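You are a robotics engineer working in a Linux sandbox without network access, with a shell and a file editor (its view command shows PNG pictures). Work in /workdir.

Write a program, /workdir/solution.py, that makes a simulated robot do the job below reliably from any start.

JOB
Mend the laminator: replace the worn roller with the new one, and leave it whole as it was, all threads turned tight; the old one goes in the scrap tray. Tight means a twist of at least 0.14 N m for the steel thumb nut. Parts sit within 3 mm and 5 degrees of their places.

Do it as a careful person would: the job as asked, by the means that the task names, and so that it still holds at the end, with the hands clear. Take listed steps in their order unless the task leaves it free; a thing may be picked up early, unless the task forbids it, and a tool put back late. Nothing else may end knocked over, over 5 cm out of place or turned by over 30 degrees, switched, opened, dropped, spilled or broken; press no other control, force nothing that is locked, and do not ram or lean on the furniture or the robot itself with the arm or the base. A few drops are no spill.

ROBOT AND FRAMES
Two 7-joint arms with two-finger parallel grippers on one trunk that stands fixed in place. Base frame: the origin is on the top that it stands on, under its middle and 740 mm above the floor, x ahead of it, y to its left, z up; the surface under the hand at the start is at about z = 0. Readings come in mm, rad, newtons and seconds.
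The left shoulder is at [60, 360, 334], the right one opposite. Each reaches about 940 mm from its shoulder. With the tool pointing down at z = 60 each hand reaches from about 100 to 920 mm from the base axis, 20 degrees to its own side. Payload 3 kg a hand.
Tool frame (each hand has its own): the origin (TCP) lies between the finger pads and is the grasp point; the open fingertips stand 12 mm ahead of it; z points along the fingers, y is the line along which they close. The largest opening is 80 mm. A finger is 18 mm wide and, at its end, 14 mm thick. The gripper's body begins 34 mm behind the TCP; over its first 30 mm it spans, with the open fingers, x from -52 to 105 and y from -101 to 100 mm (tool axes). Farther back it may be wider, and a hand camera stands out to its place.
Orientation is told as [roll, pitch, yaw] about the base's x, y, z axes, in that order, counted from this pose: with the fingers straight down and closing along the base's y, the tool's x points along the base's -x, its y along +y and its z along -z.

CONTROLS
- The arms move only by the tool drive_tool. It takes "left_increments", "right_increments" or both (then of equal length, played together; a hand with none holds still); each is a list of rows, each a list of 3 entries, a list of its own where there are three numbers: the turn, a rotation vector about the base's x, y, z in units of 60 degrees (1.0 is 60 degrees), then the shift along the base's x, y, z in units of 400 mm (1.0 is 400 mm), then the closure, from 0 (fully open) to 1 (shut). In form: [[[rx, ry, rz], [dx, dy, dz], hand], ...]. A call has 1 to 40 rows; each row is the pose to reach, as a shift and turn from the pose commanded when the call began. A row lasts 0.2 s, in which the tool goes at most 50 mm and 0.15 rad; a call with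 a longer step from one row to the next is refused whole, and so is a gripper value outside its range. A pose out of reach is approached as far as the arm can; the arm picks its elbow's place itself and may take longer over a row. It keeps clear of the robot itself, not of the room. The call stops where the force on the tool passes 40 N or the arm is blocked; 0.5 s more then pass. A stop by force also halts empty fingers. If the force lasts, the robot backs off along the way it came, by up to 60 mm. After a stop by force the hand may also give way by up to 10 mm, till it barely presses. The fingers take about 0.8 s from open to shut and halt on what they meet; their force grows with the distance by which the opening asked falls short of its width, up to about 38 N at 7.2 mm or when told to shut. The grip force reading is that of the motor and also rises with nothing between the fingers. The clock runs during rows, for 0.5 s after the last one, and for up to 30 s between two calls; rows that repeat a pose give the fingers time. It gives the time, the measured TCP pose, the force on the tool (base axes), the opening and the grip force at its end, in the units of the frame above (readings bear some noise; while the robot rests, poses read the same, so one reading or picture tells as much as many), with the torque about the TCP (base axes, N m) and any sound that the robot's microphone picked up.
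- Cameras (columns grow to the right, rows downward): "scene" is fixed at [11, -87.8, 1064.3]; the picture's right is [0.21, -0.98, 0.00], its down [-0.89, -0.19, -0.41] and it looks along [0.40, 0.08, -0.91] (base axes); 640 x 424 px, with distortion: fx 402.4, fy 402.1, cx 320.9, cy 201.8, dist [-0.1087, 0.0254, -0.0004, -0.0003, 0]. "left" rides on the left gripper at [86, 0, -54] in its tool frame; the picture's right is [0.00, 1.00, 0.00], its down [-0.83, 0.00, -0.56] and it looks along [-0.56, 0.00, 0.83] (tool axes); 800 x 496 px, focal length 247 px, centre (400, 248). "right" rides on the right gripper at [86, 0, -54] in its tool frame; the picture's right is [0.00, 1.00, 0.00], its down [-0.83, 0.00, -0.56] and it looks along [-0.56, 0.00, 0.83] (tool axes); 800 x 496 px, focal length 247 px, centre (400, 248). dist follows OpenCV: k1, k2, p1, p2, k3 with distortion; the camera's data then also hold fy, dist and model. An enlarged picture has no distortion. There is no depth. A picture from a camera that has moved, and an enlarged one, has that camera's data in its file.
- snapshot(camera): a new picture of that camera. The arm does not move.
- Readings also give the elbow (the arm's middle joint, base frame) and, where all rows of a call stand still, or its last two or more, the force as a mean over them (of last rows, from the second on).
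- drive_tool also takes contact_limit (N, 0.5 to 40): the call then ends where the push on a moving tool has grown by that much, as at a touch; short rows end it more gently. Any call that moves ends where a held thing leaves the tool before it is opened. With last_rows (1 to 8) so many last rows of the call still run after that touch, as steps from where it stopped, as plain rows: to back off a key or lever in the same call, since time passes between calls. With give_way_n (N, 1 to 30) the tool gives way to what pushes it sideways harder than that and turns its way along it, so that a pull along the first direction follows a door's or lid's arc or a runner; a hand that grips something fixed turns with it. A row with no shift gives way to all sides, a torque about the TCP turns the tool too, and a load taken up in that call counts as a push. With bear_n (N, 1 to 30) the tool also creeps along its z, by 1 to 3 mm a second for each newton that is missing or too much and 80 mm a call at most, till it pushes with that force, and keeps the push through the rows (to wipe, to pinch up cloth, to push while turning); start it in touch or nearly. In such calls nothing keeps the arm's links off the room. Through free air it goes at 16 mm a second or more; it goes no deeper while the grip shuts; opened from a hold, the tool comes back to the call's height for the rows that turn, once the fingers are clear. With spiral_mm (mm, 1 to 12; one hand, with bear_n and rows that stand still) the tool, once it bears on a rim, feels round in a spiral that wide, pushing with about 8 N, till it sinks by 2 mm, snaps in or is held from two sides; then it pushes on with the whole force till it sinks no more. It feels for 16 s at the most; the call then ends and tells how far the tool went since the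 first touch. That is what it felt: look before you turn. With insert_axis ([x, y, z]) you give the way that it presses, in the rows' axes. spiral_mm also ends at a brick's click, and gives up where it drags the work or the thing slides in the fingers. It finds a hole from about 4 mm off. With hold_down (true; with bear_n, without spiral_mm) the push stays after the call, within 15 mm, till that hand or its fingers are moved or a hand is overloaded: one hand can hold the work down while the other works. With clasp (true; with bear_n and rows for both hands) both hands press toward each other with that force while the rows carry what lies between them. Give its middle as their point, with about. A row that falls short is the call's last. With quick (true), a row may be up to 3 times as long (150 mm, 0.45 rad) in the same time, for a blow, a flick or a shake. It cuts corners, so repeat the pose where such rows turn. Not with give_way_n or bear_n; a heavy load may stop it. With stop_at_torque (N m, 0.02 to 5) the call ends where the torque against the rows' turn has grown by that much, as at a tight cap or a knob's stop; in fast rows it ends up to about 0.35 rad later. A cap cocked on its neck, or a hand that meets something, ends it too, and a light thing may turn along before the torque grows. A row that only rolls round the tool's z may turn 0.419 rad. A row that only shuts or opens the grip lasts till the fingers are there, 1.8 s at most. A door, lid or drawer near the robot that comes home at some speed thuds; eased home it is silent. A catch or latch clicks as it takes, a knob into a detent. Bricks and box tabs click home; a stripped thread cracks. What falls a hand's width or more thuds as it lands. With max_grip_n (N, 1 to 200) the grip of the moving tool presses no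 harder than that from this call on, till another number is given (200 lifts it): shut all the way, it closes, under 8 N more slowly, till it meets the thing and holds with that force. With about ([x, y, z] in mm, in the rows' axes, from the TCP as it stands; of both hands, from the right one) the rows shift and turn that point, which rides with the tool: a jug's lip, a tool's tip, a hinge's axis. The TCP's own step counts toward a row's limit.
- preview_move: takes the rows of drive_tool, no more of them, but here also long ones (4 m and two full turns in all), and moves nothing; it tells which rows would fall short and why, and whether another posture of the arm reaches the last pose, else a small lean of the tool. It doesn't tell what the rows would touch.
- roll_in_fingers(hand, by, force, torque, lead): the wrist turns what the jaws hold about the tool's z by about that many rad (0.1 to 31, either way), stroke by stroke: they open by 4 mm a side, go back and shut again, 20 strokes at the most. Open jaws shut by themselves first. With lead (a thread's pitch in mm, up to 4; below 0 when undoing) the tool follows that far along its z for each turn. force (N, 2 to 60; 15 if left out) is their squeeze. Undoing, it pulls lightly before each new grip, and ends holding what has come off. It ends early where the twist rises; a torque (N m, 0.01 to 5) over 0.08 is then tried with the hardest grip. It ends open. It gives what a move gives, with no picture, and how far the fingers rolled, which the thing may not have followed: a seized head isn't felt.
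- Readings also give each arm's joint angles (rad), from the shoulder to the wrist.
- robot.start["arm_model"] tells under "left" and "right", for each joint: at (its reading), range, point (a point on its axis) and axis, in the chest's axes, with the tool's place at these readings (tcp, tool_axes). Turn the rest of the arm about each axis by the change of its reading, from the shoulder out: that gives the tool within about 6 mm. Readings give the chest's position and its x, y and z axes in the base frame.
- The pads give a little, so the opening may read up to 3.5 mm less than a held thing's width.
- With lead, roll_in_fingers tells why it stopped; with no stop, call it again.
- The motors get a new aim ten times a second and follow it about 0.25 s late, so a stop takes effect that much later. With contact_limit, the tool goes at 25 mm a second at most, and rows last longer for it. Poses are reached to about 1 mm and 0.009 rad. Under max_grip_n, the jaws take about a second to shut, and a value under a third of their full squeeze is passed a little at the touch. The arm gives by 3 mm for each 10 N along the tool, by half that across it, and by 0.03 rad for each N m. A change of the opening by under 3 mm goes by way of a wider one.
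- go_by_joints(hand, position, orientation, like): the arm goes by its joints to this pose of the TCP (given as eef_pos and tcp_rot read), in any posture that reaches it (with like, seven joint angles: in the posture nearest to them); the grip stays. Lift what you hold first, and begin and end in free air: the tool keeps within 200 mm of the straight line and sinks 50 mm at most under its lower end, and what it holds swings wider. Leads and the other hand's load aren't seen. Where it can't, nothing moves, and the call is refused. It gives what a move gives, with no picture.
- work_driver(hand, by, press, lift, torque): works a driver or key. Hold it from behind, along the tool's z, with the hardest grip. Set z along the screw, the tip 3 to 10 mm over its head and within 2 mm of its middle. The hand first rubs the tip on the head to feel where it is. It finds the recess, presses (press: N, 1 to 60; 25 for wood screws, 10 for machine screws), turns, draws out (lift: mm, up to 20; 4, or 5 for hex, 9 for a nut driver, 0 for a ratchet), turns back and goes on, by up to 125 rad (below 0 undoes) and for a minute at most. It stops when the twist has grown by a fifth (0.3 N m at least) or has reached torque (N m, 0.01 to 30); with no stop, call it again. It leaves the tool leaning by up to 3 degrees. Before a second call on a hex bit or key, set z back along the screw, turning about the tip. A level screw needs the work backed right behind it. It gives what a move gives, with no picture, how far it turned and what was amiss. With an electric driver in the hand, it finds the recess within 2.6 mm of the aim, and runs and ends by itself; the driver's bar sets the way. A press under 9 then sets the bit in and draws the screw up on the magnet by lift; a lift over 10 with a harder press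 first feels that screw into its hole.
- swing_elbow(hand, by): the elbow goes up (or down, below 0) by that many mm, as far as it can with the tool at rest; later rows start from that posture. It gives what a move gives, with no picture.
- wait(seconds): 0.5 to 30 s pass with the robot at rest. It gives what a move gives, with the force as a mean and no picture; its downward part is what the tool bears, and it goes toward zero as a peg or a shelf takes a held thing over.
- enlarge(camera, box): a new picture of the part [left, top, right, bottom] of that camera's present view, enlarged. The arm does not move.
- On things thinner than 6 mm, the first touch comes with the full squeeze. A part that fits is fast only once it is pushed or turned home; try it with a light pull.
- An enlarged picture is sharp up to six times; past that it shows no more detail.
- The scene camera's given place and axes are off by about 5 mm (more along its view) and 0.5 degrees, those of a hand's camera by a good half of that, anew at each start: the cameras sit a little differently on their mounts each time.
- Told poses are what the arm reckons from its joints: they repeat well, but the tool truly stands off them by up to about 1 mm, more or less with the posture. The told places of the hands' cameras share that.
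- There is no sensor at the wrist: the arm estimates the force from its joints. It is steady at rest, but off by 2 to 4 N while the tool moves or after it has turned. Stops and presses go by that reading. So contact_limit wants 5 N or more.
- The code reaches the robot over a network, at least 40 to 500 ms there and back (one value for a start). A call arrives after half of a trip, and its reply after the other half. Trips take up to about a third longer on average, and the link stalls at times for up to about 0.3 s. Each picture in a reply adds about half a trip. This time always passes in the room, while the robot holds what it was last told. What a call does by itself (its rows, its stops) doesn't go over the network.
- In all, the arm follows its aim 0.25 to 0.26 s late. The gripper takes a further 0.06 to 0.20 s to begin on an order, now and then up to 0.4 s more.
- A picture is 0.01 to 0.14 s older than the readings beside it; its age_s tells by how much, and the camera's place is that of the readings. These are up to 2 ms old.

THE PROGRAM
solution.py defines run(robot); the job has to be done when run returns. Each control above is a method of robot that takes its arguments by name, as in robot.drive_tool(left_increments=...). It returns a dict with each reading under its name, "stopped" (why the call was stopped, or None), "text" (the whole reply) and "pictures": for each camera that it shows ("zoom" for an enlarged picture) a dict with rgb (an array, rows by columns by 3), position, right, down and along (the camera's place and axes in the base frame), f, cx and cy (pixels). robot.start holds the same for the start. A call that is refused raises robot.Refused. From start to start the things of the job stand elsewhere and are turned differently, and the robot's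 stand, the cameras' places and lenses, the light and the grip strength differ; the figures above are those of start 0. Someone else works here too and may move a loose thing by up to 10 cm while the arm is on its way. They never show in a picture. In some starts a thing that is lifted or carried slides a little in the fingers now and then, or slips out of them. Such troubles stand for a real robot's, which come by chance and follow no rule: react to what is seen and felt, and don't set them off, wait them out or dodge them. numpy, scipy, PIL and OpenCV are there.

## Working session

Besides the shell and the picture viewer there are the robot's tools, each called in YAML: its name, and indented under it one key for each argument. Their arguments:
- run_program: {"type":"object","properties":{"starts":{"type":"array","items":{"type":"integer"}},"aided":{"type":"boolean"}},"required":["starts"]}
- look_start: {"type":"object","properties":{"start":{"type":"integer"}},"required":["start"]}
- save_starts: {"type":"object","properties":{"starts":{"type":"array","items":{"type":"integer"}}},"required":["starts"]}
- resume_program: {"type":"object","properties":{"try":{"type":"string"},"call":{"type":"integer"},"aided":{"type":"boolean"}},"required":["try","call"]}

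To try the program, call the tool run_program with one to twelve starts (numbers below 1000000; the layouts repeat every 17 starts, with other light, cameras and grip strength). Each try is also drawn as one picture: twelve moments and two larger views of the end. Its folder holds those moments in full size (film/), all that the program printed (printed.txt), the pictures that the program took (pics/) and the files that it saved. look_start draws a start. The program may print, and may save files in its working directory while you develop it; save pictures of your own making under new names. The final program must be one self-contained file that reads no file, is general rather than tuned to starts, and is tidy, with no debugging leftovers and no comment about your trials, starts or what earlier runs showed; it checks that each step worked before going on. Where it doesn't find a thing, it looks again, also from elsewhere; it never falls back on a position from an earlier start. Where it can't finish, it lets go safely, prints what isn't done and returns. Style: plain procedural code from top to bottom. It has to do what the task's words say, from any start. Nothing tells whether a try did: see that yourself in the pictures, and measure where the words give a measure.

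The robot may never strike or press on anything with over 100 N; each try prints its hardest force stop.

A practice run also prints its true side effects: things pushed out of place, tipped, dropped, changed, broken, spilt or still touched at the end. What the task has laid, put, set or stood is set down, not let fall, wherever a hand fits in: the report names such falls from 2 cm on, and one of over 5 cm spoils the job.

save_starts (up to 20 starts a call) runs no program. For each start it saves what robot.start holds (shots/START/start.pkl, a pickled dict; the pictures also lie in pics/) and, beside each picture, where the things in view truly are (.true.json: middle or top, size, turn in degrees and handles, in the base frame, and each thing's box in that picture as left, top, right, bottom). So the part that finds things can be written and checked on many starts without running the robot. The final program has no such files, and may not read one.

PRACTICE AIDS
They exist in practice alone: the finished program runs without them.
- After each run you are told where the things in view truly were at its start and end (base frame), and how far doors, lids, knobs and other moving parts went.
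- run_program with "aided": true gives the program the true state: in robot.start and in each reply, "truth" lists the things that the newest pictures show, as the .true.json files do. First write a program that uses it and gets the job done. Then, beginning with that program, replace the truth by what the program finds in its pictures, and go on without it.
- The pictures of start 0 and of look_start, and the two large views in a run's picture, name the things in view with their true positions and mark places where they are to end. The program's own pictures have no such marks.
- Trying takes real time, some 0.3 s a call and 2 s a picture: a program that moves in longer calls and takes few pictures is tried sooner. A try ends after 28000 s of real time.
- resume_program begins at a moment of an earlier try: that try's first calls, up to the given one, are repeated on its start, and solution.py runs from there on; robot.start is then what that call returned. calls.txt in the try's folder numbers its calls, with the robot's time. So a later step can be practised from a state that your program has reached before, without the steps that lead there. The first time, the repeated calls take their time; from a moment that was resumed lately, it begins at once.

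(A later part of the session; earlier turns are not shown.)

```bash
cd /workdir; for s in 0 28; do echo == $s; sed -n '/STEP worn/,$p' runs/024_start$s/log.txt | grep -v -e '^hop' -e '^pic' -e '^glide' -e '^spot tray' -e 'score [01].[90]' | cut -c1-230 | head -34; done
```

```text
== 0
STEP worn roller tray [0.6  1.29] [5.12 0.33] right
in hand worn roller support 0.81 [226.62 177.39  94.08] moved [0.23 0.4  1.37] [-1.26 -0.1  -0.04] |T worn r [227, 177, 95] y-111.0 t0 z[75.0, 114.0]
spot worn roller score 0.81 support 0.73 [228.3  179.98  23.  ] 68.9 |T worn r [228, 178, 23] y-111.0 t0 z[4.0, 42.0]
STEP new roller seat [3.69 6.21] [0.6  1.29] left
spot new roller score 0.86 support 0.88 [ 291.34 -352.1    19.  ] 133.3 |T roller [291, -353, 19] y-47.0 t0 z[0.0, 38.0]
at grip new roller support 0.76 [ 291.13 -351.9    18.99] [-0.21  0.2  -0.01] |T roller [291, -353, 19] y-47.0 t0 z[0.0, 38.0]
in hand new roller support 0.83 [319.51 -79.69 169.24] moved [-0.58  0.    2.51] [ 0.11  0.48 -0.06] |T roller [319, -79, 171] y90.0 t0 z[152.0, 190.0]
feel new roller [-0.17 -0.89 -2.06] [-1.04  0.63  1.62] 33.4 [] stopped in row 5 (left hand): it sank and bears again, or is held from two sides; the commanded pose is now the measured one 700.0
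seated? new roller support 0.81 [-0.08 -1.41 -2.05] [ 1.61  2.42 -0.2 ] |T roller [319, -80, 75] y90.0 t0 z[56.0, 94.0]
STEP bar seat [0.49 4.04] [0.44 3.04] left
at grip bar support 0.99 [512.02 223.94   7.  ] [ 0.43 -0.27  0.  ] |T pressu [512, 223, 7] y0.0 t0 z[0.0, 14.0]
in hand bar support 1.00 [318.88 -79.76 165.78] moved [0.24 0.42 0.94] [-0.38  0.66 -0.04] |T pressu [318, -80, 167] y-90.0 t0 z[160.0, 174.0]
feel bar [ 0.63  0.69 -0.92] [ 0.05 -1.66  5.14] 25.9 [] None 758.2
seated? bar support 0.92 [0.4  0.69 0.5 ] [-0.63 -0.66 -0.65] |T pressu [319, -79, 101] y-91.0 t0 z[94.0, 108.0]
STEP first nut seat [0.53 0.42] [0.29 0.35] right
spot first nut score 0.85 support 0.96 [436.34  87.39   8.5 ] 1.4 |T steel  [437, 88, 9] y106.0 t0 z[0.0, 17.0]; steel  [183, -145, 9] y134.0 t0 z[0.0, 17.0]
at grip first nut support 0.91 [436.46  87.11   8.5 ] [ 0.13 -0.28  0.  ] |T steel  [437, 88, 9] y106.0 t0 z[0.0, 17.0]; steel  [183, -145, 9] y134.0 t0 z[0.0, 17.0]
in hand first nut support 0.89 [330.82  24.52 159.78] moved [-13.67  -0.14   7.2 ] [-0.45 -4.91 -0.19] |T steel  [319, 19, 167] y137.0 t0 z[159.0, 176.0]; steel  [183, -145, 9] y134.0 t0 z[0.0, 17.0]
feel first nut [ -6.44  -0.78 -15.55] [-1.61 -2.51  4.61] 28.6 [] stopped in row 5 (right hand): it sank and bears again, or is held from two sides; the commanded pose is now the measured one 804.3
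on stud support 0.16 [-0.99 -1.73  3.34] [-17.53  -6.7    6.9 ] |T steel  [235, 7, 17] y85.0 t106 z[-6.0, 40.0]; steel  [183, -145, 9] y134.0 t0 z[0.0, 17.0]
TROUBLE the first nut is not on its stud |T roller [319, -81, 75] y90.0 t0 z[56.0, 94.0]; pressu [319, -79, 101] y-91.0 t0 z[94.0, 108.0]; steel  [238, 20, 15] y99.0 t90 z[-1.0, 31.0]; steel  [183, -145, 9] y134.0 t0 z[0.0, 17.0];
STEP first nut seat [0.29 0.35] [0.29 0.35] left
on stud support 0.14 [ 0.07  0.87 -0.51] [0.18 0.03 6.5 ] |T steel  [237, 21, 15] y-81.0 t90 z[0.0, 31.0]; steel  [183, -145, 9] y134.0 t0 z[0.0, 17.0]
TROUBLE the first nut is not on its stud |T roller [319, -81, 75] y90.0 t0 z[56.0, 94.0]; pressu [319, -79, 101] y-91.0 t0 z[94.0, 108.0]; steel  [237, 21, 15] y-81.0 t90 z[0.0, 31.0]; steel  [183, -145, 9] y134.0 t0 z[0.0, 17.0];
STEP first nut seat [0.29 0.35] [0.29 0.35] left
on stud support 0.15 [ 0.43  0.93 -0.3 ] [-0.02 -0.67  6.3 ] |T steel  [237, 21, 15] y-81.0 t90 z[0.0, 31.0]; steel  [183, -145, 9] y134.0 t0 z[0.0, 17.0]
TROUBLE the first nut is not on its stud |T roller [319, -81, 75] y90.0 t0 z[56.0, 94.0]; pressu [319, -79, 101] y-91.0 t0 z[94.0, 108.0]; steel  [237, 21, 15] y-81.0 t90 z[0.0, 31.0]; steel  [183, -145, 9] y134.0 t0 z[0.0, 17.0];
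STEP first nut seat [0.29 0.35] [0.29 0.35] left
on stud support 0.14 [0.62 1.04 0.27] [ 0.38 -0.67  6.4 ] |T steel  [237, 21, 15] y-81.0 t90 z[0.0, 31.0]; steel  [183, -145, 9] y134.0 t0 z[0.0, 17.0]
TROUBLE the first nut is not on its stud |T roller [319, -81, 75] y90.0 t0 z[56.0, 94.0]; pressu [319, -79, 101] y-91.0 t0 z[94.0, 108.0]; steel  [237, 21, 15] y-81.0 t90 z[0.0, 31.0]; steel  [183, -145, 9] y134.0 t0 z[0.0, 17.0];
STEP first nut seat [0.29 0.35] [0.29 0.35] left
on stud support 0.16 [ 1.14 -0.91  5.21] [-0.02  0.13  6.4 ] |T steel  [237, 21, 15] y-81.0 t90 z[0.0, 31.0]; steel  [183, -145, 9] y134.0 t0 z[0.0, 17.0]
TROUBLE the first nut is not on its stud |T roller [319, -81, 75] y90.0 t0 z[56.0, 94.0]; pressu [319, -79, 101] y-91.0 t0 z[94.0, 108.0]; steel  [237, 21, 15] y-81.0 t90 z[0.0, 31.0]; steel  [183, -145, 9] y134.0 t0 z[0.0, 17.0];
STEP first nut seat [0.29 0.35] [0.29 0.35] left
== 28
STEP worn roller tray [0.54 2.49] [7.   0.36] right
in hand worn roller support 0.80 [247.94 155.24  93.93] moved [-0.45  0.27  0.92] [-0.11 -0.44  0.09] |T worn r [249, 155, 94] y-55.0 t0 z[75.0, 114.0]
spot worn roller score 0.70 support 0.84 [248.02 154.15  23.  ] 125.6 |T worn r [249, 154, 23] y-55.0 t0 z[4.0, 42.0]
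spot new roller score 0.89 support 0.92 [196.72 -75.88  19.  ] 105.6 |T roller [197, -73, 19] y106.0 t0 z[0.0, 38.0]
spot worn roller score 0.89 support 0.92 [247.73 152.74  23.  ] 125.3 |T worn r [249, 154, 23] y-55.0 t0 z[4.0, 42.0]
STEP new roller seat [inf inf] [0.54 2.49] left
spot new roller score 0.87 support 0.83 [196.6  -73.96  19.  ] 106.2 |T roller [197, -73, 19] y106.0 t0 z[0.0, 38.0]
at grip new roller support 0.66 [196.1  -73.74  18.99] [-0.49  0.22 -0.01] |T roller [197, -73, 19] y106.0 t0 z[0.0, 38.0]
in hand new roller support 0.70 [512.42 376.5   87.02] moved [-0.83 -0.39  3.18] [ 0.58  1.25 -0.18] |T roller [511, 376, 90] y-180.0 t0 z[71.0, 110.0]
spot new roller score 0.89 support 0.83 [511.47 375.3   19.  ] 179.5 |T roller [511, 376, 19] y180.0 t0 z[0.0, 38.0]
spot worn roller score 0.87 support 0.92 [247.36 153.34  23.  ] 125.2 |T worn r [249, 154, 23] y-55.0 t0 z[4.0, 42.0]
STEP new roller seat [0.51  inf] [0.54 2.49] left
spot new roller score 0.85 support 0.90 [511.72 375.4   19.  ] 179.9 |T roller [511, 376, 19] y180.0 t0 z[0.0, 38.0]
at grip new roller support 0.84 [511.81 375.35  18.99] [ 0.08 -0.06 -0.01] |T roller [511, 376, 19] y180.0 t0 z[0.0, 38.0]
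in hand new roller support 0.79 [ 318.47 -129.97  168.98] moved [0.05 0.64 2.14] [-0.34  0.27 -0.07] |T roller [318, -130, 170] y90.0 t0 z[151.0, 190.0]
feel new roller [ 0.77  0.42 -2.42] [1.72 0.02 4.19] 33.4 [] None 742.9
seated? new roller support 0.83 [-0.   -0.19 -0.84] [0.28 1.57 0.02] |T roller [319, -130, 75] y90.0 t0 z[56.0, 94.0]
spot worn roller score 0.87 support 0.91 [247.03 152.86  23.  ] 125.2 |T worn r [249, 154, 23] y-55.0 t0 z[4.0, 42.0]
STEP bar seat [0.71 4.52] [0.31 3.21] left
at grip bar support 0.96 [462.98 264.06   7.  ] [-0.44  0.08  0.  ] |T pressu [463, 264, 7] y0.0 t0 z[0.0, 14.0]
in hand bar support 1.00 [ 318.85 -130.25  166.19] moved [-0.52 -0.21  0.7 ] [-0.37  0.66 -0.02] |T pressu [319, -130, 167] y-90.0 t0 z[160.0, 174.0]
feel bar [-0.27 -0.7  -2.1 ] [ 0.91 -0.21  3.77] 26.0 [] None 802.1
seated? bar support 0.94 [-0.05 -0.47  1.11] [ 0.98 -0.76  0.45] |T pressu [319, -131, 101] y-89.0 t0 z[94.0, 108.0]
spot worn roller score 0.89 support 0.91 [247.55 153.13  23.  ] 125.3 |T worn r [249, 154, 23] y-55.0 t0 z[4.0, 42.0]
STEP first nut seat [0.49 0.38] [0.28 0.37] right
spot first nut score 0.79 support 0.94 [420.15  40.92   8.5 ] -1.1 |T steel  [421, 41, 9] y74.0 t0 z[0.0, 17.0]; steel  [435, 143, 9] y44.0 t0 z[0.0, 17.0]
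at grip first nut support 0.98 [420.35  41.38   8.5 ] [ 0.19  0.45 -0.  ] |T steel  [421, 41, 9] y74.0 t0 z[0.0, 17.0]; steel  [435, 143, 9] y44.0 t0 z[0.0, 17.0]
in hand first nut support 0.93 [316.62 -19.74 160.79] moved [-12.14   0.81   6.69] [ 0.15 -5.54  0.15] |T steel  [317, -32, 168] y75.0 t0 z[159.0, 176.0]; steel  [435, 143, 9] y44.0 t0 z[0.0, 17.0]
feel first nut [ -0.23  -7.87 -14.93] [ 0.11 -2.08  3.3 ] 28.8 [] stopped in row 5 (right hand): it sank and bears again, or is held from two sides; the commanded pose is now the measured one 851.7
on stud support 0.51 [-0.3  -1.69 -0.21] [  0.66 -18.62   6.6 ] |T steel  [318, -51, 117] y77.0 t0 z[108.0, 125.0]; steel  [435, 143, 9] y44.0 t0 z[0.0, 17.0]
roll right [319.  -31.9 123.7] 14.4 2.513 it turns too hard, or the strokes slip, at about 0.21 N m 880.4
roll right [319.1 -32.  124. ] 7.4 3.054 the force on the tool passed its limit at 40 N (the readings are from after the stop); the commanded pose is now the measured one 902.1
roll right [318.8 -32.  125.2] 14.4 9.32 the twist at the wrist rose to the torque asked for 952.9
twist -0.15 -0.07 [318.8 -31.9 125.2]
```

```bash
cd /workdir && grep -e '^roll' -e '^on stud' -e TROUBLE -e '^STEP' -e '^feel' runs/024_start26/log.txt | cut -c1-250 | head -50; echo; sed -n '/STEP worn/,$p' runs/024_start18/log.txt | grep -v -e '^pic' -e '^spot' | cut -c1-200 | head -24
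```

```text
STEP first nut bench [0.15 2.44] [0. 0.] left
on stud support 0.94 [-0.7   1.04  1.  ] [ 0.26 -0.19  6.4 ] |T steel  [319, -132, 117] y-90.0 t0 z[108.0, 125.0]; steel  [319, -328, 117] y-90.0 t0 z[108.0, 125.0]
roll left [ 319.1 -132.3  126.4] 45.8 -14.329 None 188.9
on stud support 0.97 [-0.16 -0.15  3.24] [ 0.26 -0.29  9.9 ] |T steel  [319, -132, 120] y-4.0 t0 z[111.0, 128.0]; steel  [319, -328, 117] y-90.0 t0 z[108.0, 125.0]
roll left [ 319.  -132.1  129.7] 44.8 -15.708 None 267.4
on stud support 0.96 [-0.45 -1.01  6.69] [ 0.16 -0.09 13.2 ] |T steel  [319, -132, 123] y175.0 t0 z[114.0, 131.0]; steel  [319, -328, 117] y-90.0 t0 z[108.0, 125.0]
roll left [ 319.3 -131.7  137. ] 28.8 -12.566 it has come off its thread and is still held 330.0
STEP second nut bench [1.29  inf] [0. 0.] left
on stud support 0.96 [-0.13  1.28  0.9 ] [-0.37  0.11  6.9 ] |T steel  [418, -24, 9] y105.0 t0 z[0.0, 17.0]; steel  [319, -328, 117] y-90.0 t0 z[108.0, 125.0]
roll left [ 318.4 -328.3  127.3] 45.8 -14.329 None 450.6
on stud support 0.94 [-1.12 -0.68  3.94] [-0.67 -0.29 10.8 ] |T steel  [418, -24, 9] y105.0 t0 z[0.0, 17.0]; steel  [319, -328, 120] y-5.0 t0 z[111.0, 128.0]
roll left [ 318.8 -328.   129.9] 44.8 -15.708 None 527.7
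on stud support 0.93 [-0.8  -0.11  6.45] [-0.27  0.01 13.4 ] |T steel  [418, -24, 9] y105.0 t0 z[0.0, 17.0]; steel  [319, -328, 123] y176.0 t0 z[114.0, 131.0]
roll left [ 319.1 -327.8  131.2] 44.4 -10.367 it turns too hard, or the strokes slip, at about 0.54 N m 604.8
on stud support 0.94 [1.25 1.49 8.68] [ 0.03  0.21 14.7 ] |T steel  [418, -24, 9] y105.0 t0 z[0.0, 17.0]; steel  [319, -328, 124] y-6.0 t0 z[116.0, 133.0]
roll left [ 318.2 -328.7  138.2] 45.6 -12.409 None 670.2
on stud support 0.93 [-1.12 -0.9   8.44] [-0.87 -0.69 21.7 ] |T steel  [418, -24, 9] y105.0 t0 z[0.0, 17.0]; steel  [319, -328, 124] y-2.0 t0 z[116.0, 133.0]
roll left [ 320.1 -326.9  135.4] 44.8 -12.584 None 742.7
on stud support 0.96 [-0.85 -0.58  8.38] [ 1.03  1.11 18.9 ] |T steel  [418, -24, 9] y105.0 t0 z[0.0, 17.0]; steel  [319, -328, 124] y-2.0 t0 z[116.0, 133.0]
roll left [ 318.8 -328.5  135.6] 44.8 -12.584 None 816.5
on stud support 0.97 [-1.19 -0.65  8.6 ] [-0.27 -0.49 19.1 ] |T steel  [418, -24, 9] y105.0 t0 z[0.0, 17.0]; steel  [319, -328, 124] y-2.0 t0 z[116.0, 133.0]
roll left [ 318.2 -328.9  137.9] 44.8 -12.584 None 888.4
on stud support 0.95 [-0.95 -0.69  8.4 ] [-0.87 -0.89 21.4 ] |T steel  [418, -24, 9] y105.0 t0 z[0.0, 17.0]; steel  [319, -328, 124] y-2.0 t0 z[116.0, 133.0]
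roll left [ 320.2 -326.7  136.3] 44.8 -12.584 None 959.5
TROUBLE the second nut does not follow the turning |T roller [228, -471, 19] y140.0 t0 z[0.0, 38.0]; pressu [319, -230, 101] y-90.0 t0 z[94.0, 108.0]; steel  [418, -24, 9] y105.0 t0 z[0.0, 17.0]; steel  [319, -328, 124] y-2.0 t0 z[116.0, 133.0]; worn
STEP second nut bench [1.29  inf] [0. 0.] left
on stud support 0.90 [0.81 0.12 8.05] [-0.47  0.41  6.8 ] |T steel  [418, -24, 9] y105.0 t0 z[0.0, 17.0]; steel  [319, -328, 124] y-2.0 t0 z[116.0, 133.0]
roll left [ 318.7 -327.8  132.5] 46.2 -5.969 None 1061.8
on stud support 0.89 [-0.06  0.11  7.57] [-0.37  0.21 16.  ] |T steel  [418, -24, 9] y105.0 t0 z[0.0, 17.0]; steel  [319, -328, 124] y85.0 t0 z[116.0, 133.0]
roll left [ 319.5 -327.8  137. ] 29.2 -4.712 it has come off its thread and is still held 1075.6
STEP bar bench [0.19  inf] [0. 0.] left
TROUBLE the left hand fell short: stopped in row 8 (left hand): the held thing left the tool; the commanded pose is now the measured one |T roller [228, -471, 19] y140.0 t0 z[0.0, 38.0]; pressu [440, 168, 7] y-120.0 t0 z[0.0, 14.0]; steel  [418, -24,
STEP worn roller tray [ 0.56 18.79] [0.78 0.5 ] left
STEP new roller seat [  inf 11.71] [ 0.56 18.79] right
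STEP new roller seat [5.46 1.1 ] [ 0.56 18.79] left
feel new roller [ 0.36  0.24 -0.38] [ 2.75 -0.01  2.16] 33.4 [] stopped in row 5 (left hand): it sank and bears again, or is held from two sides; the commanded pose is now the measured one 1347.9
STEP bar seat [0.67 0.81] [0.19  inf] left
feel bar [-0.    0.86 -0.3 ] [-1.16  0.38  4.87] 25.6 [] stopped in row 5 (left hand): it sank and bears again, or is held from two sides; the commanded pose is now the measured one 1409.7
STEP first nut seat [0.4  0.47] [0.15 2.44] left
feel first nut [ 5.22 -2.48 -1.04] [0.15 0.13 5.85] 28.6 [] stopped in row 5 (left hand): it sank and bears again, or is held from two sides; the commanded pose is now the measured one 1464.5
on stud support 0.23 [ 0.77 -0.88  6.56] [15.56 -9.69 10.4 ] |T steel  [394, -141, 9] y105.0 t180 z[0.0, 17.0]; steel  [439, -122, 9] y-77.0 t0 z[0.0, 17.0]
TROUBLE the first nut is not on its stud |T roller [319, -230, 75] y-90.0 t0 z[56.0, 94.0]; pressu [319, -229, 101] y-90.0 t0 z[94.0, 108.0]; steel  [394, -141, 9] y105.0 t180 z[0.0, 17.0]; steel  [439, -122, 9] y-77.0 t0 z[0.0, 17.0]; worn r [240, 4
STEP first nut seat [0.15 2.44] [0.15 2.44] left
on stud support 0.25 [-1.38 -1.75  1.4 ] [0.56 0.21 5.9 ] |T steel  [394, -141, 9] y105.0 t180 z[0.0, 17.0]; steel  [439, -122, 9] y-77.0 t0 z[0.0, 17.0]
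TROUBLE the first nut is not on its stud |T roller [319, -230, 75] y-90.0 t0 z[56.0, 94.0]; pressu [319, -229, 101] y-90.0 t0 z[94.0, 108.0]; steel  [394, -141, 9] y105.0 t180 z[0.0, 17.0]; steel  [439, -122, 9] y-77.0 t0 z[0.0, 17.0]; worn r [240, 4
STEP first nut seat [0.15 2.44] [0.15 2.44] left
on stud support 0.25 [0.16 0.   5.67] [-0.04  0.21  7.2 ] |T steel  [394, -141, 9] y105.0 t180 z[0.0, 17.0]; steel  [439, -122, 9] y-77.0 t0 z[0.0, 17.0]
TROUBLE the first nut is not on its stud |T roller [319, -230, 75] y-90.0 t0 z[56.0, 94.0]; pressu [319, -229, 101] y-90.0 t0 z[94.0, 108.0]; steel  [394, -141, 9] y105.0 t180 z[0.0, 17.0]; steel  [439, -122, 9] y-77.0 t0 z[0.0, 17.0]; worn r [240, 4
STEP first nut seat [0.15 2.44] [0.15 2.44] left
on stud support 0.24 [-0.62 -0.56 11.36] [-0.04 -0.39  6.5 ] |T steel  [394, -141, 9] y105.0 t180 z[0.0, 17.0]; steel  [439, -122, 9] y-77.0 t0 z[0.0, 17.0]

STEP worn roller tray [1.22 0.64] [9.85 8.11] right
hop right [ 405.49 -204.02  454.24] [ 0.48 -0.35 -0.08  2.08  0.05  1.73 -0.32] dq 0.03 None 665.2
hop right [358.98 -85.1  398.06] [ 0.74 -0.41 -0.04  2.31  0.09  1.35 -0.76] dq 0.03 None 667.0
hop right [360.43   0.87 292.9 ] [ 0.92 -0.13 -0.04  2.3  -0.    1.08 -0.61] dq 0.01 None 669.2
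hop right [318.92  70.95 174.  ] [ 1.1   0.16 -0.05  2.29 -0.09  0.82 -0.46] dq 0.01 None 670.8
glide right [318.92  70.95 174.  ] -> [319.2  70.7 174.4] F [ 3.7  0.2 -2.4] w 49.9 [ 1.09  0.16 -0.05  2.29 -0.08  0.82 -0.47] {} None [] 672.3
glide right [318.92  70.95  78.  ] -> [319.2  70.6  77. ] F [-0.2 -0.3  1.7] w 49.9 [ 1.08  0.38 -0.04  2.29 -0.1   0.59 -0.44] {'contact_limit': 12} None [] 677.0
glide right None -> [319.3  70.6  77.2] F [0.3  0.21 1.85] w 33.5 [ 1.08  0.38 -0.04  2.29 -0.1   0.59 -0.44] {'max_grip_n': 200} None [] 678.3
glide right [319.3  70.6 174. ] -> [319.   70.  174.3] F [-2.  -1.4 -2.2] w 33.5 [ 1.06  0.16 -0.02  2.29 -0.1   0.81 -0.46] {} None [] 681.8
hop right [389.25 206.99 213.11] [ 1.02  0.4  -0.    1.86  0.2   0.79  0.09] dq 0.02 None 683.9
REFUSED right [1.   0.4  0.02 1.86 0.19 0.79 0.09] [ 1.24  0.78  0.05  1.5  -0.01  1.    0.23]
hop right [323.42 260.99 157.25] [1.12 0.59 0.04 1.68 0.09 0.89 0.16] dq 0.01 None 685.6
REFUSED right [1.11 0.59 0.05 1.68 0.07 0.89 0.17] [ 1.24  0.78  0.05  1.5  -0.01  1.    0.23]
hop right [287.91 281.53 128.13] [1.17 0.68 0.05 1.59 0.03 0.95 0.2 ] dq 0.01 None 687.3
REFUSED right [1.17 0.68 0.06 1.59 0.02 0.94 0.2 ] [ 1.24  0.78  0.05  1.5  -0.01  1.    0.23]
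hop right [269.15 290.4  112.8 ] [1.21 0.73 0.06 1.55 0.01 0.97 0.21] dq 0.01 None 688.8
REFUSED right [1.2  0.73 0.06 1.55 0.   0.97 0.22] [ 1.24  0.78  0.05  1.5  -0.01  1.    0.23]
hop right [259.63 294.54 105.11] [ 1.22  0.76  0.06  1.52 -0.01  0.99  0.22] dq 0.01 None 690.4
REFUSED right [ 1.22  0.75  0.06  1.52 -0.01  0.99  0.23] [ 1.24  0.78  0.05  1.5  -0.01  1.    0.23]
REFUSED right [ 1.22  0.75  0.06  1.52 -0.01  0.99  0.23] [ 1.24  0.78  0.05  1.5  -0.01  1.    0.23]
hop right [255.41 295.89 101.1 ] [ 1.23  0.77  0.06  1.51 -0.01  0.99  0.23] dq 0.00 None 692.5
REFUSED right [ 1.22  0.76  0.06  1.51 -0.02  0.99  0.23] [ 1.24  0.78  0.05  1.5  -0.01  1.    0.23]
hop right [253.54 296.54  99.48] [ 1.23  0.77  0.06  1.51 -0.01  1.    0.23] dq 0.01 None 693.9
REFUSED right [ 1.23  0.77  0.06  1.51 -0.02  0.99  0.23] [ 1.24  0.78  0.05  1.5  -0.01  1.    0.23]
```

```bash
cd /workdir && wc -l src/*.py && cat src/arm.py src/move.py
```

```text
  133 src/arm.py
   64 src/dbg.py
  173 src/move.py
  180 src/see.py
  168 src/survey.py
  397 src/task.py
 1115 total
import cv2
import numpy as np
from scipy import ndimage
from scipy.optimize import least_squares
from scipy.sparse import csr_matrix
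from scipy.sparse.csgraph import dijkstra
from scipy.spatial import cKDTree
from scipy.spatial.distance import cdist
from scipy.spatial.transform import Rotation as Rot

HANDS = ('left', 'right')
UP = np.array([0.0, 0.0, 1.0])
DOWN = np.diag([-1.0, 1.0, -1.0])
RNG = np.random.default_rng(1)

# The arm's links (mm), and balls [x, y, z, radius] that cover the hand in its tool frame.
UPPER = np.array([82.5, 0.0, 316.0])
FORE = np.array([-82.5, 0.0, 384.0])
HAND = np.array([-88.0, 0.0, 207.0])
HAND_BALLS = np.array([[0, 0, -240, 48], [0, 0, -180, 50], [0, 0, -120, 50], [-20, 0, -64, 32], [45, 0, -64, 30],
                       [84, 0, -58, 24], [0, 36, -64, 33], [0, -36, -64, 33], [0, 76, -62, 32], [0, -76, -62, 32],
                       [0, 74, -88, 31], [0, -74, -88, 31], [0, 46, -6, 18], [0, -46, -6, 18]], float)
JOINT_WEIGHT = np.array([1, 1, 1, 1, 0.8, 0.8, 0.4])

# The map of the bench: cells of CELL mm, rows along x and columns along y. Loose things are about LOW mm high.
CELL, LOW = 8.0, 32.0
MAP_X, MAP_Y = np.meshgrid(np.arange(-120, 900, CELL), np.arange(-1000, 900, CELL), indexing='ij')
MAP = np.stack([MAP_X, MAP_Y, 0 * MAP_X], -1)

# All that is known so far: the arms' state, the map and where the things are.
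S = {}


class Trouble(Exception):
    """A step did not work."""


# ---------------------------------------------------------------- geometry and the arms

def rot_y(a):
    c, s, o = np.cos(a), np.sin(a), np.zeros_like(a, float)
    return np.moveaxis(np.array([[c, o, s], [o, o + 1, o], [-s, o, c]]), (0, 1), (-2, -1))


def rot_z(a):
    c, s, o = np.cos(a), np.sin(a), np.zeros_like(a, float)
    return np.moveaxis(np.array([[c, -s, o], [s, c, o], [o, o, o + 1]]), (0, 1), (-2, -1))


def turn(vector):
    return Rot.from_rotvec(vector).as_matrix()


def turn_of(R):
    return Rot.from_matrix(R).as_rotvec()


def norm(v):
    return np.linalg.norm(v, axis=-1)


def heading(v):
    return np.arctan2(v[1], v[0])


def level(R):
    return rot_z(heading(R[:, 0]))


def tool_axes(yaw, lean=0.0, tilt=0.0):
    """The tool pointing down, its camera on the side opposite to yaw and raised by lean, and tilted sideways."""
    return rot_z(yaw) @ turn([tilt, 0, 0]) @ DOWN @ rot_y(lean)


def gap_to_segment(points, a, b):
    t = np.clip(((points - a) * (b - a)).sum(-1) / (((b - a) ** 2).sum(-1) + 1e-9), 0, 1)
    return norm(points - a - t[..., None] * (b - a))


def note(reply):
    """Keep the arms' readings from a reply."""
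    for hand in HANDS:
        if hand + '_eef_pos' in reply:
            S[hand].update(p=np.array(reply[hand + '_eef_pos'], float), q=np.array(reply[hand + '_joint angles'], float),
                           R=Rot.from_euler('xyz', reply[hand + '_tcp_rot']).as_matrix() @ DOWN,
                           width=reply[hand + '_width'],
                           force=np.array(reply.get(hand + '_mean force', reply[hand + '_ft_force']), float))
    return reply


def read_arms(start):
    for hand, model in start['arm_model'].items():
        side = np.sign(model['axis'][0][2])
        S[hand] = dict(shoulder=np.add(start['chest position'], model['point'][0]), range=np.array(model['range']).T,
                       signs=np.array([side, 1, side, 1, side, 1, side]), closure=0.0, holds=None,
                       mount=np.zeros(6), bench_tones=np.zeros(3, np.float32))
    note(start)


def forward(hand, q):
    """TCP, tool axes, elbow and wrist for joint angles q."""
    a = np.moveaxis(q * S[hand]['signs'], -1, 0)
    R3 = rot_z(a[0]) @ rot_y(a[1]) @ rot_z(a[2])
    R4 = R3 @ rot_y(a[3])
    R6 = R4 @ rot_z(a[4]) @ rot_y(a[5])
    elbow = S[hand]['shoulder'] + R3 @ UPPER
    wrist = elbow + R4 @ FORE
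    return wrist + R6 @ HAND, R6 @ rot_z(a[6]), elbow, wrist


def postures(hand, p, R, n=800):
    """Joint angles that reach a pose (or n poses), tried at n angles of the last joint."""
    arm = S[hand]
    a7 = np.linspace(*arm['range'][:, 6], n) * arm['signs'][6]
    swivel, flip = np.resize([1, 1, -1, -1], n), np.resize([1, -1], n)
    R6 = R @ rot_z(-a7)
    d = p - R6 @ HAND - arm['shoulder']
    lu, lf = norm(UPPER), norm(FORE)
    with np.errstate(invalid='ignore'):
        a4 = (np.arccos((norm(d) ** 2 - lu ** 2 - lf ** 2) / (2 * lu * lf))
              + np.arcsin(UPPER[0] / lu) - np.arcsin(FORE[0] / lf))
        v = rot_y(-a4) @ UPPER + FORE
        dx, dz = (d * R6[:, :, 0]).sum(1), (d * R6[:, :, 2]).sum(1)
        a6 = np.arctan2(-dx, dz) + swivel * np.arccos(v[:, 2] / np.hypot(dx, dz))
    R5 = R6 @ rot_y(-a6)
    e = np.einsum('nij,ni->nj', R5, d) * np.sign(v[:, :1])
    a5 = -np.arctan2(e[:, 1], e[:, 0])
    R3 = R5 @ rot_z(-a5) @ rot_y(-a4)
    a1 = np.arctan2(flip * R3[:, 1, 2], flip * R3[:, 0, 2])
    a2 = flip * np.arccos(np.clip(R3[:, 2, 2], -1, 1))
    a3 = np.arctan2(flip * R3[:, 2, 1], -flip * R3[:, 2, 0])
    q = np.stack([a1, a2, a3, a4, a5, (a6 + 2) % (2 * np.pi) - 2, a7], 1) * arm['signs']
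    return q[((q > arm['range'][0]) & (q < arm['range'][1])).all(1)]


# ---------------------------------------------------------------- planning and moving

def set_room(heights):
    """From heights over the map and the camera post's foot, the distance to the nearest obstacle everywhere."""
    foot = np.maximum(104 * ((np.abs(MAP_Y) <= 32) & (MAP_X <= 72)), 56 * (norm(MAP) < 52))
    heights = np.maximum(heights, foot)
    solid = np.arange(0, 800, CELL) <= heights[..., None]
    S['heights'], S['room'] = heights, CELL * ndimage.distance_transform_edt(~solid)


def room_gap(points):
    cells = (np.moveaxis(points - MAP[0, 0], -1, 0) / CELL)
    return ndimage.map_coordinates(S['room'], cells, order=1, mode='nearest')


def balls(hand, q):
    """Middles and radii of balls that cover the arm, its hand and its load, from the elbow on."""
    p, R, elbow, wrist = forward(hand, q)
    own = HAND_BALLS if S[hand]['holds'] is None else np.r_[HAND_BALLS, S[hand]['load']]
    forearm = elbow[:, None] + np.array([0, 0.25, 0.5, 0.75, 1])[:, None] * (wrist - elbow)[:, None]
    middles = np.concatenate([forearm, p[:, None] + own[:, :3] @ R.transpose(0, 2, 1)], 1)
    return middles, np.r_[75, 65, 55, 55, 65, own[:, 3]]


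def robot_gap(hand, q, middles, radii):
    """Least distance from these balls to the robot's stand, its camera post and the other arm."""
    other = HANDS[hand == 'left']
    own, far = S[hand]['shoulder'], S[other]['shoulder']
    axle = 65 * rot_z(q[:, 0] * S[hand]['signs'][0])[:, None, :, 1]
    theirs, their_radii = balls(other, S[other]['q'][None])
    rods = [(own * [1, 1, 0], own, 80), (own - axle, own + axle, 62), (far * [1, 1, 0], far, 90), (far, theirs[0, 0], 80),
            (0 * UP, np.array([-20, 0, 1000.0]), 30)]
    fixed = np.min([gap_to_segment(middles[:, 2:], a, b) - r for a, b, r in rods], 0) - radii[2:]
    moving = (cdist(middles.reshape(-1, 3), theirs[0]) - their_radii).min(1).reshape(len(q), len(radii)) - radii - 10
    return np.minimum(fixed.min(1), moving.min(1))


def clearance(hand, q):
    middles, radii = balls(hand, q)
    room = np.minimum(room_gap(middles), middles[..., 2] - LOW) - radii
    return np.minimum(room.min(1), robot_gap(hand, q, middles, radii))


def awkwardness(hand, q):
    """A cost for postures near a joint's end or the robot itself, twisted, or with a low or wide elbow."""
    arm = S[hand]
    spare = np.minimum(q - arm['range'][0], arm['range'][1] - q)
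    middles, radii = balls(hand, q)
    elbow = middles[:, 0]
    return (np.maximum(0, 1 - spare / [0.5, 0.4, 0.5, 0.25, 0.4, 0.3, 0.6]) ** 2 @ [4, 4, 4, 30, 4, 4, 6]
            + (np.maximum(0, 50 - robot_gap(hand, q, middles, radii)) / 25) ** 2 + 0.3 * q[:, 2] ** 2 + 0.1 * q[:, 4] ** 2
            + (np.maximum(0, 560 - elbow[:, 2]) / 80) ** 2
            + (np.maximum(0, np.abs(elbow[:, 1]) - abs(arm['shoulder'][1]) - 100) / 50) ** 2)


def straight_is_clear(hand, qa, qb):
    """Whether all joints can go evenly from qa to qb, with the tool near a straight line and about upright."""
    q = np.linspace(qa, qb, 9 + int(np.abs(qb - qa).max() / 0.05))
    p, R = forward(hand, q)[:2]
    gap = clearance(hand, q)
    return (gap.min() > min(22, gap[0], gap[-1]) - 2 and R[:, 2, 2].max() < max(-0.88, R[0, 2, 2], R[-1, 2, 2]) + 0.02
            and gap_to_segment(p, p[0], p[-1]).max() < 80 and p[:, 2].min() > min(p[0, 2], p[-1, 2]) - 20)


def goal_postures(hand, goals):
    """Postures for goals (place, axes, place to go on to or None, cost), with their costs and goal numbers."""
    found = [np.zeros((0, 9))]
    for k, (p, R, onward, extra) in enumerate(goals):
        q = postures(hand, p, R, 400)
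        q = q[(q[:, 3] < 2.89) & (clearance(hand, q) > 4)]
        cost = awkwardness(hand, q) + extra
        if onward is not None:
            then = postures(hand, onward, R, 400)
            step = cdist(q * JOINT_WEIGHT, then * JOINT_WEIGHT, 'sqeuclidean')
            cost += (8 * step + awkwardness(hand, then)).min(1, initial=np.inf)
        found.append(np.c_[q, cost, np.full(len(q), k)][cost < min(60, cost.min(initial=60) + 6)])
    found = np.concatenate(found)
    return found[:, :7], found[:, 7], found[:, 8].astype(int)


def least_cost(hand, goals):
    return goal_postures(hand, goals)[1].min(initial=np.inf)


def find_way(hand, ends, end_costs):
    """The cheapest clear chain of postures from the present one to one of the ends, and that end's number."""
    places = np.r_[S[hand]['p'][None], forward(hand, ends)[0]]
    n = 30000
    p = RNG.uniform(places.min(0) - [130, 160, 0], places.max(0) + [160, 160, 90], (n, 3))
    q = postures(hand, p, turn(RNG.normal(0, 0.14, (n, 3))) @ tool_axes(RNG.uniform(-np.pi, np.pi, n)), n)
    q = q[(q[:, 3] < 2.85) & (clearance(hand, q) > 24)]
    q = q[awkwardness(hand, q) < 9]
    nodes = np.r_[S[hand]['q'][None], ends, q]
    toll = 1 + 0.2 * np.minimum(awkwardness(hand, nodes), 9)
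    near = cKDTree(nodes[len(ends):] * JOINT_WEIGHT).query(nodes * JOINT_WEIGHT, min(24, len(q) + 1))[1] + len(ends)
    links = np.r_[np.c_[np.repeat(np.arange(len(nodes)), near.size // len(nodes)), near.ravel()],
                  np.c_[np.zeros(len(ends), int), 1 + np.arange(len(ends))]]
    a, b = np.unique(np.sort(links, 1), axis=0).T
    places = forward(hand, nodes)[0]
    length = 0.1 + norm((nodes[a] - nodes[b]) * JOINT_WEIGHT) * (toll[a] + toll[b]) / 2 + norm(places[a] - places[b]) / 300
    usable, tried = np.ones(len(a), bool), set()
    for _ in range(600):
        graph = csr_matrix((length[usable], (a[usable], b[usable])), (len(nodes),) * 2)
        far, before = dijkstra(graph, directed=False, indices=0, return_predecessors=True)
        total = 0.5 * far[1:len(ends) + 1] + end_costs
        if not np.isfinite(total.min()):
            break
        chain = [1 + total.argmin()]
        while chain[0]:
            chain.insert(0, before[chain[0]])
        clear = True
        for i, j in {(min(pair), max(pair)) for pair in zip(chain, chain[1:])} - tried:
            tried.add((i, j))
            if not straight_is_clear(hand, nodes[i], nodes[j]):
                usable[(a == i) & (b == j)] = clear = False
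        if clear:
            return list(nodes[chain[1:]]), chain[-1] - 1
    return [], None


def hops_along(hand, chain):
    """Cut the chain's needless corners, then divide it into short hops."""
    hops = [S[hand]['q']]
    while chain:
        k = next((k for k in range(len(chain) - 1, 0, -1) if straight_is_clear(hand, hops[-1], chain[k])), 0)
        n = 1 + int(np.abs((chain[k] - hops[-1]) * JOINT_WEIGHT).max() / 0.55)
        hops.extend(np.linspace(hops[-1], chain[k], n + 1)[1:])
        chain = chain[k + 1:]
    return hops[1:]


def travel(robot, hand, goals):
    """Go through free air to the best of several goals; gives the number of the one reached."""
    ends, costs, numbers = goal_postures(hand, goals)
    for _ in range(5 if len(ends) else 0):
        chain, end = find_way(hand, ends, costs)
        hops, refusals = hops_along(hand, chain), 0
        while hops and refusals < 5:
            p, R = forward(hand, hops[0])[:2]
            try:
                reply = note(robot.go_by_joints(hand=hand, position=p.tolist(), like=hops[0].tolist(),
                                                orientation=Rot.from_matrix(R @ DOWN).as_euler('xyz').tolist()))
            except robot.Refused:
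                log('REFUSED', hand, S[hand]['q'], hops[0])  # DEBUG
                refusals += 1
                hops.insert(0, (S[hand]['q'] + hops[0]) / 2)
                continue
            log('hop', hand, p, hops[0], 'dq %.2f' % np.abs(S[hand]['q'] - hops[0]).max(), reply['stopped'], reply['clock'])  # DEBUG
            if reply['stopped']:
                raise Trouble('the %s arm was stopped on its way: %s' % (hand, reply['stopped']))
            hops.pop(0)
            if not hops:
                return numbers[end]
    raise Trouble('the %s arm found no clear way' % hand)


def glide(robot, hand, p=None, R=None, step=25.0, **options):
    """Go straight to a pose in rows of at most step mm; what is left out stays as it is."""
    arm = S[hand]
    shift = np.zeros(3) if p is None else p - arm['p']
    spin = np.zeros(3) if R is None else turn_of(R @ arm['R'].T)
    n = int(min(40, max(1, np.ceil(norm(shift) / step), np.ceil(norm(spin) / 0.12))))
    rows = [[(spin * k / n / (np.pi / 3)).tolist(), (shift * k / n / 400).tolist(), arm['closure']] for k in range(1, n + 1)]
    reply = note(robot.drive_tool(**{hand + '_increments': rows}, **options))
    log('glide', hand, p, '->', arm['p'], 'F', arm['force'], 'w', arm['width'], arm['q'], options, reply['stopped'], [v for k, v in reply.items() if 'reach' in k], reply['clock'])  # DEBUG
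    return reply


def jaws(robot, hand, width, **options):
    S[hand]['closure'] = float(np.clip(1 - width / 80, 0, 1))
    return glide(robot, hand, **options)
```

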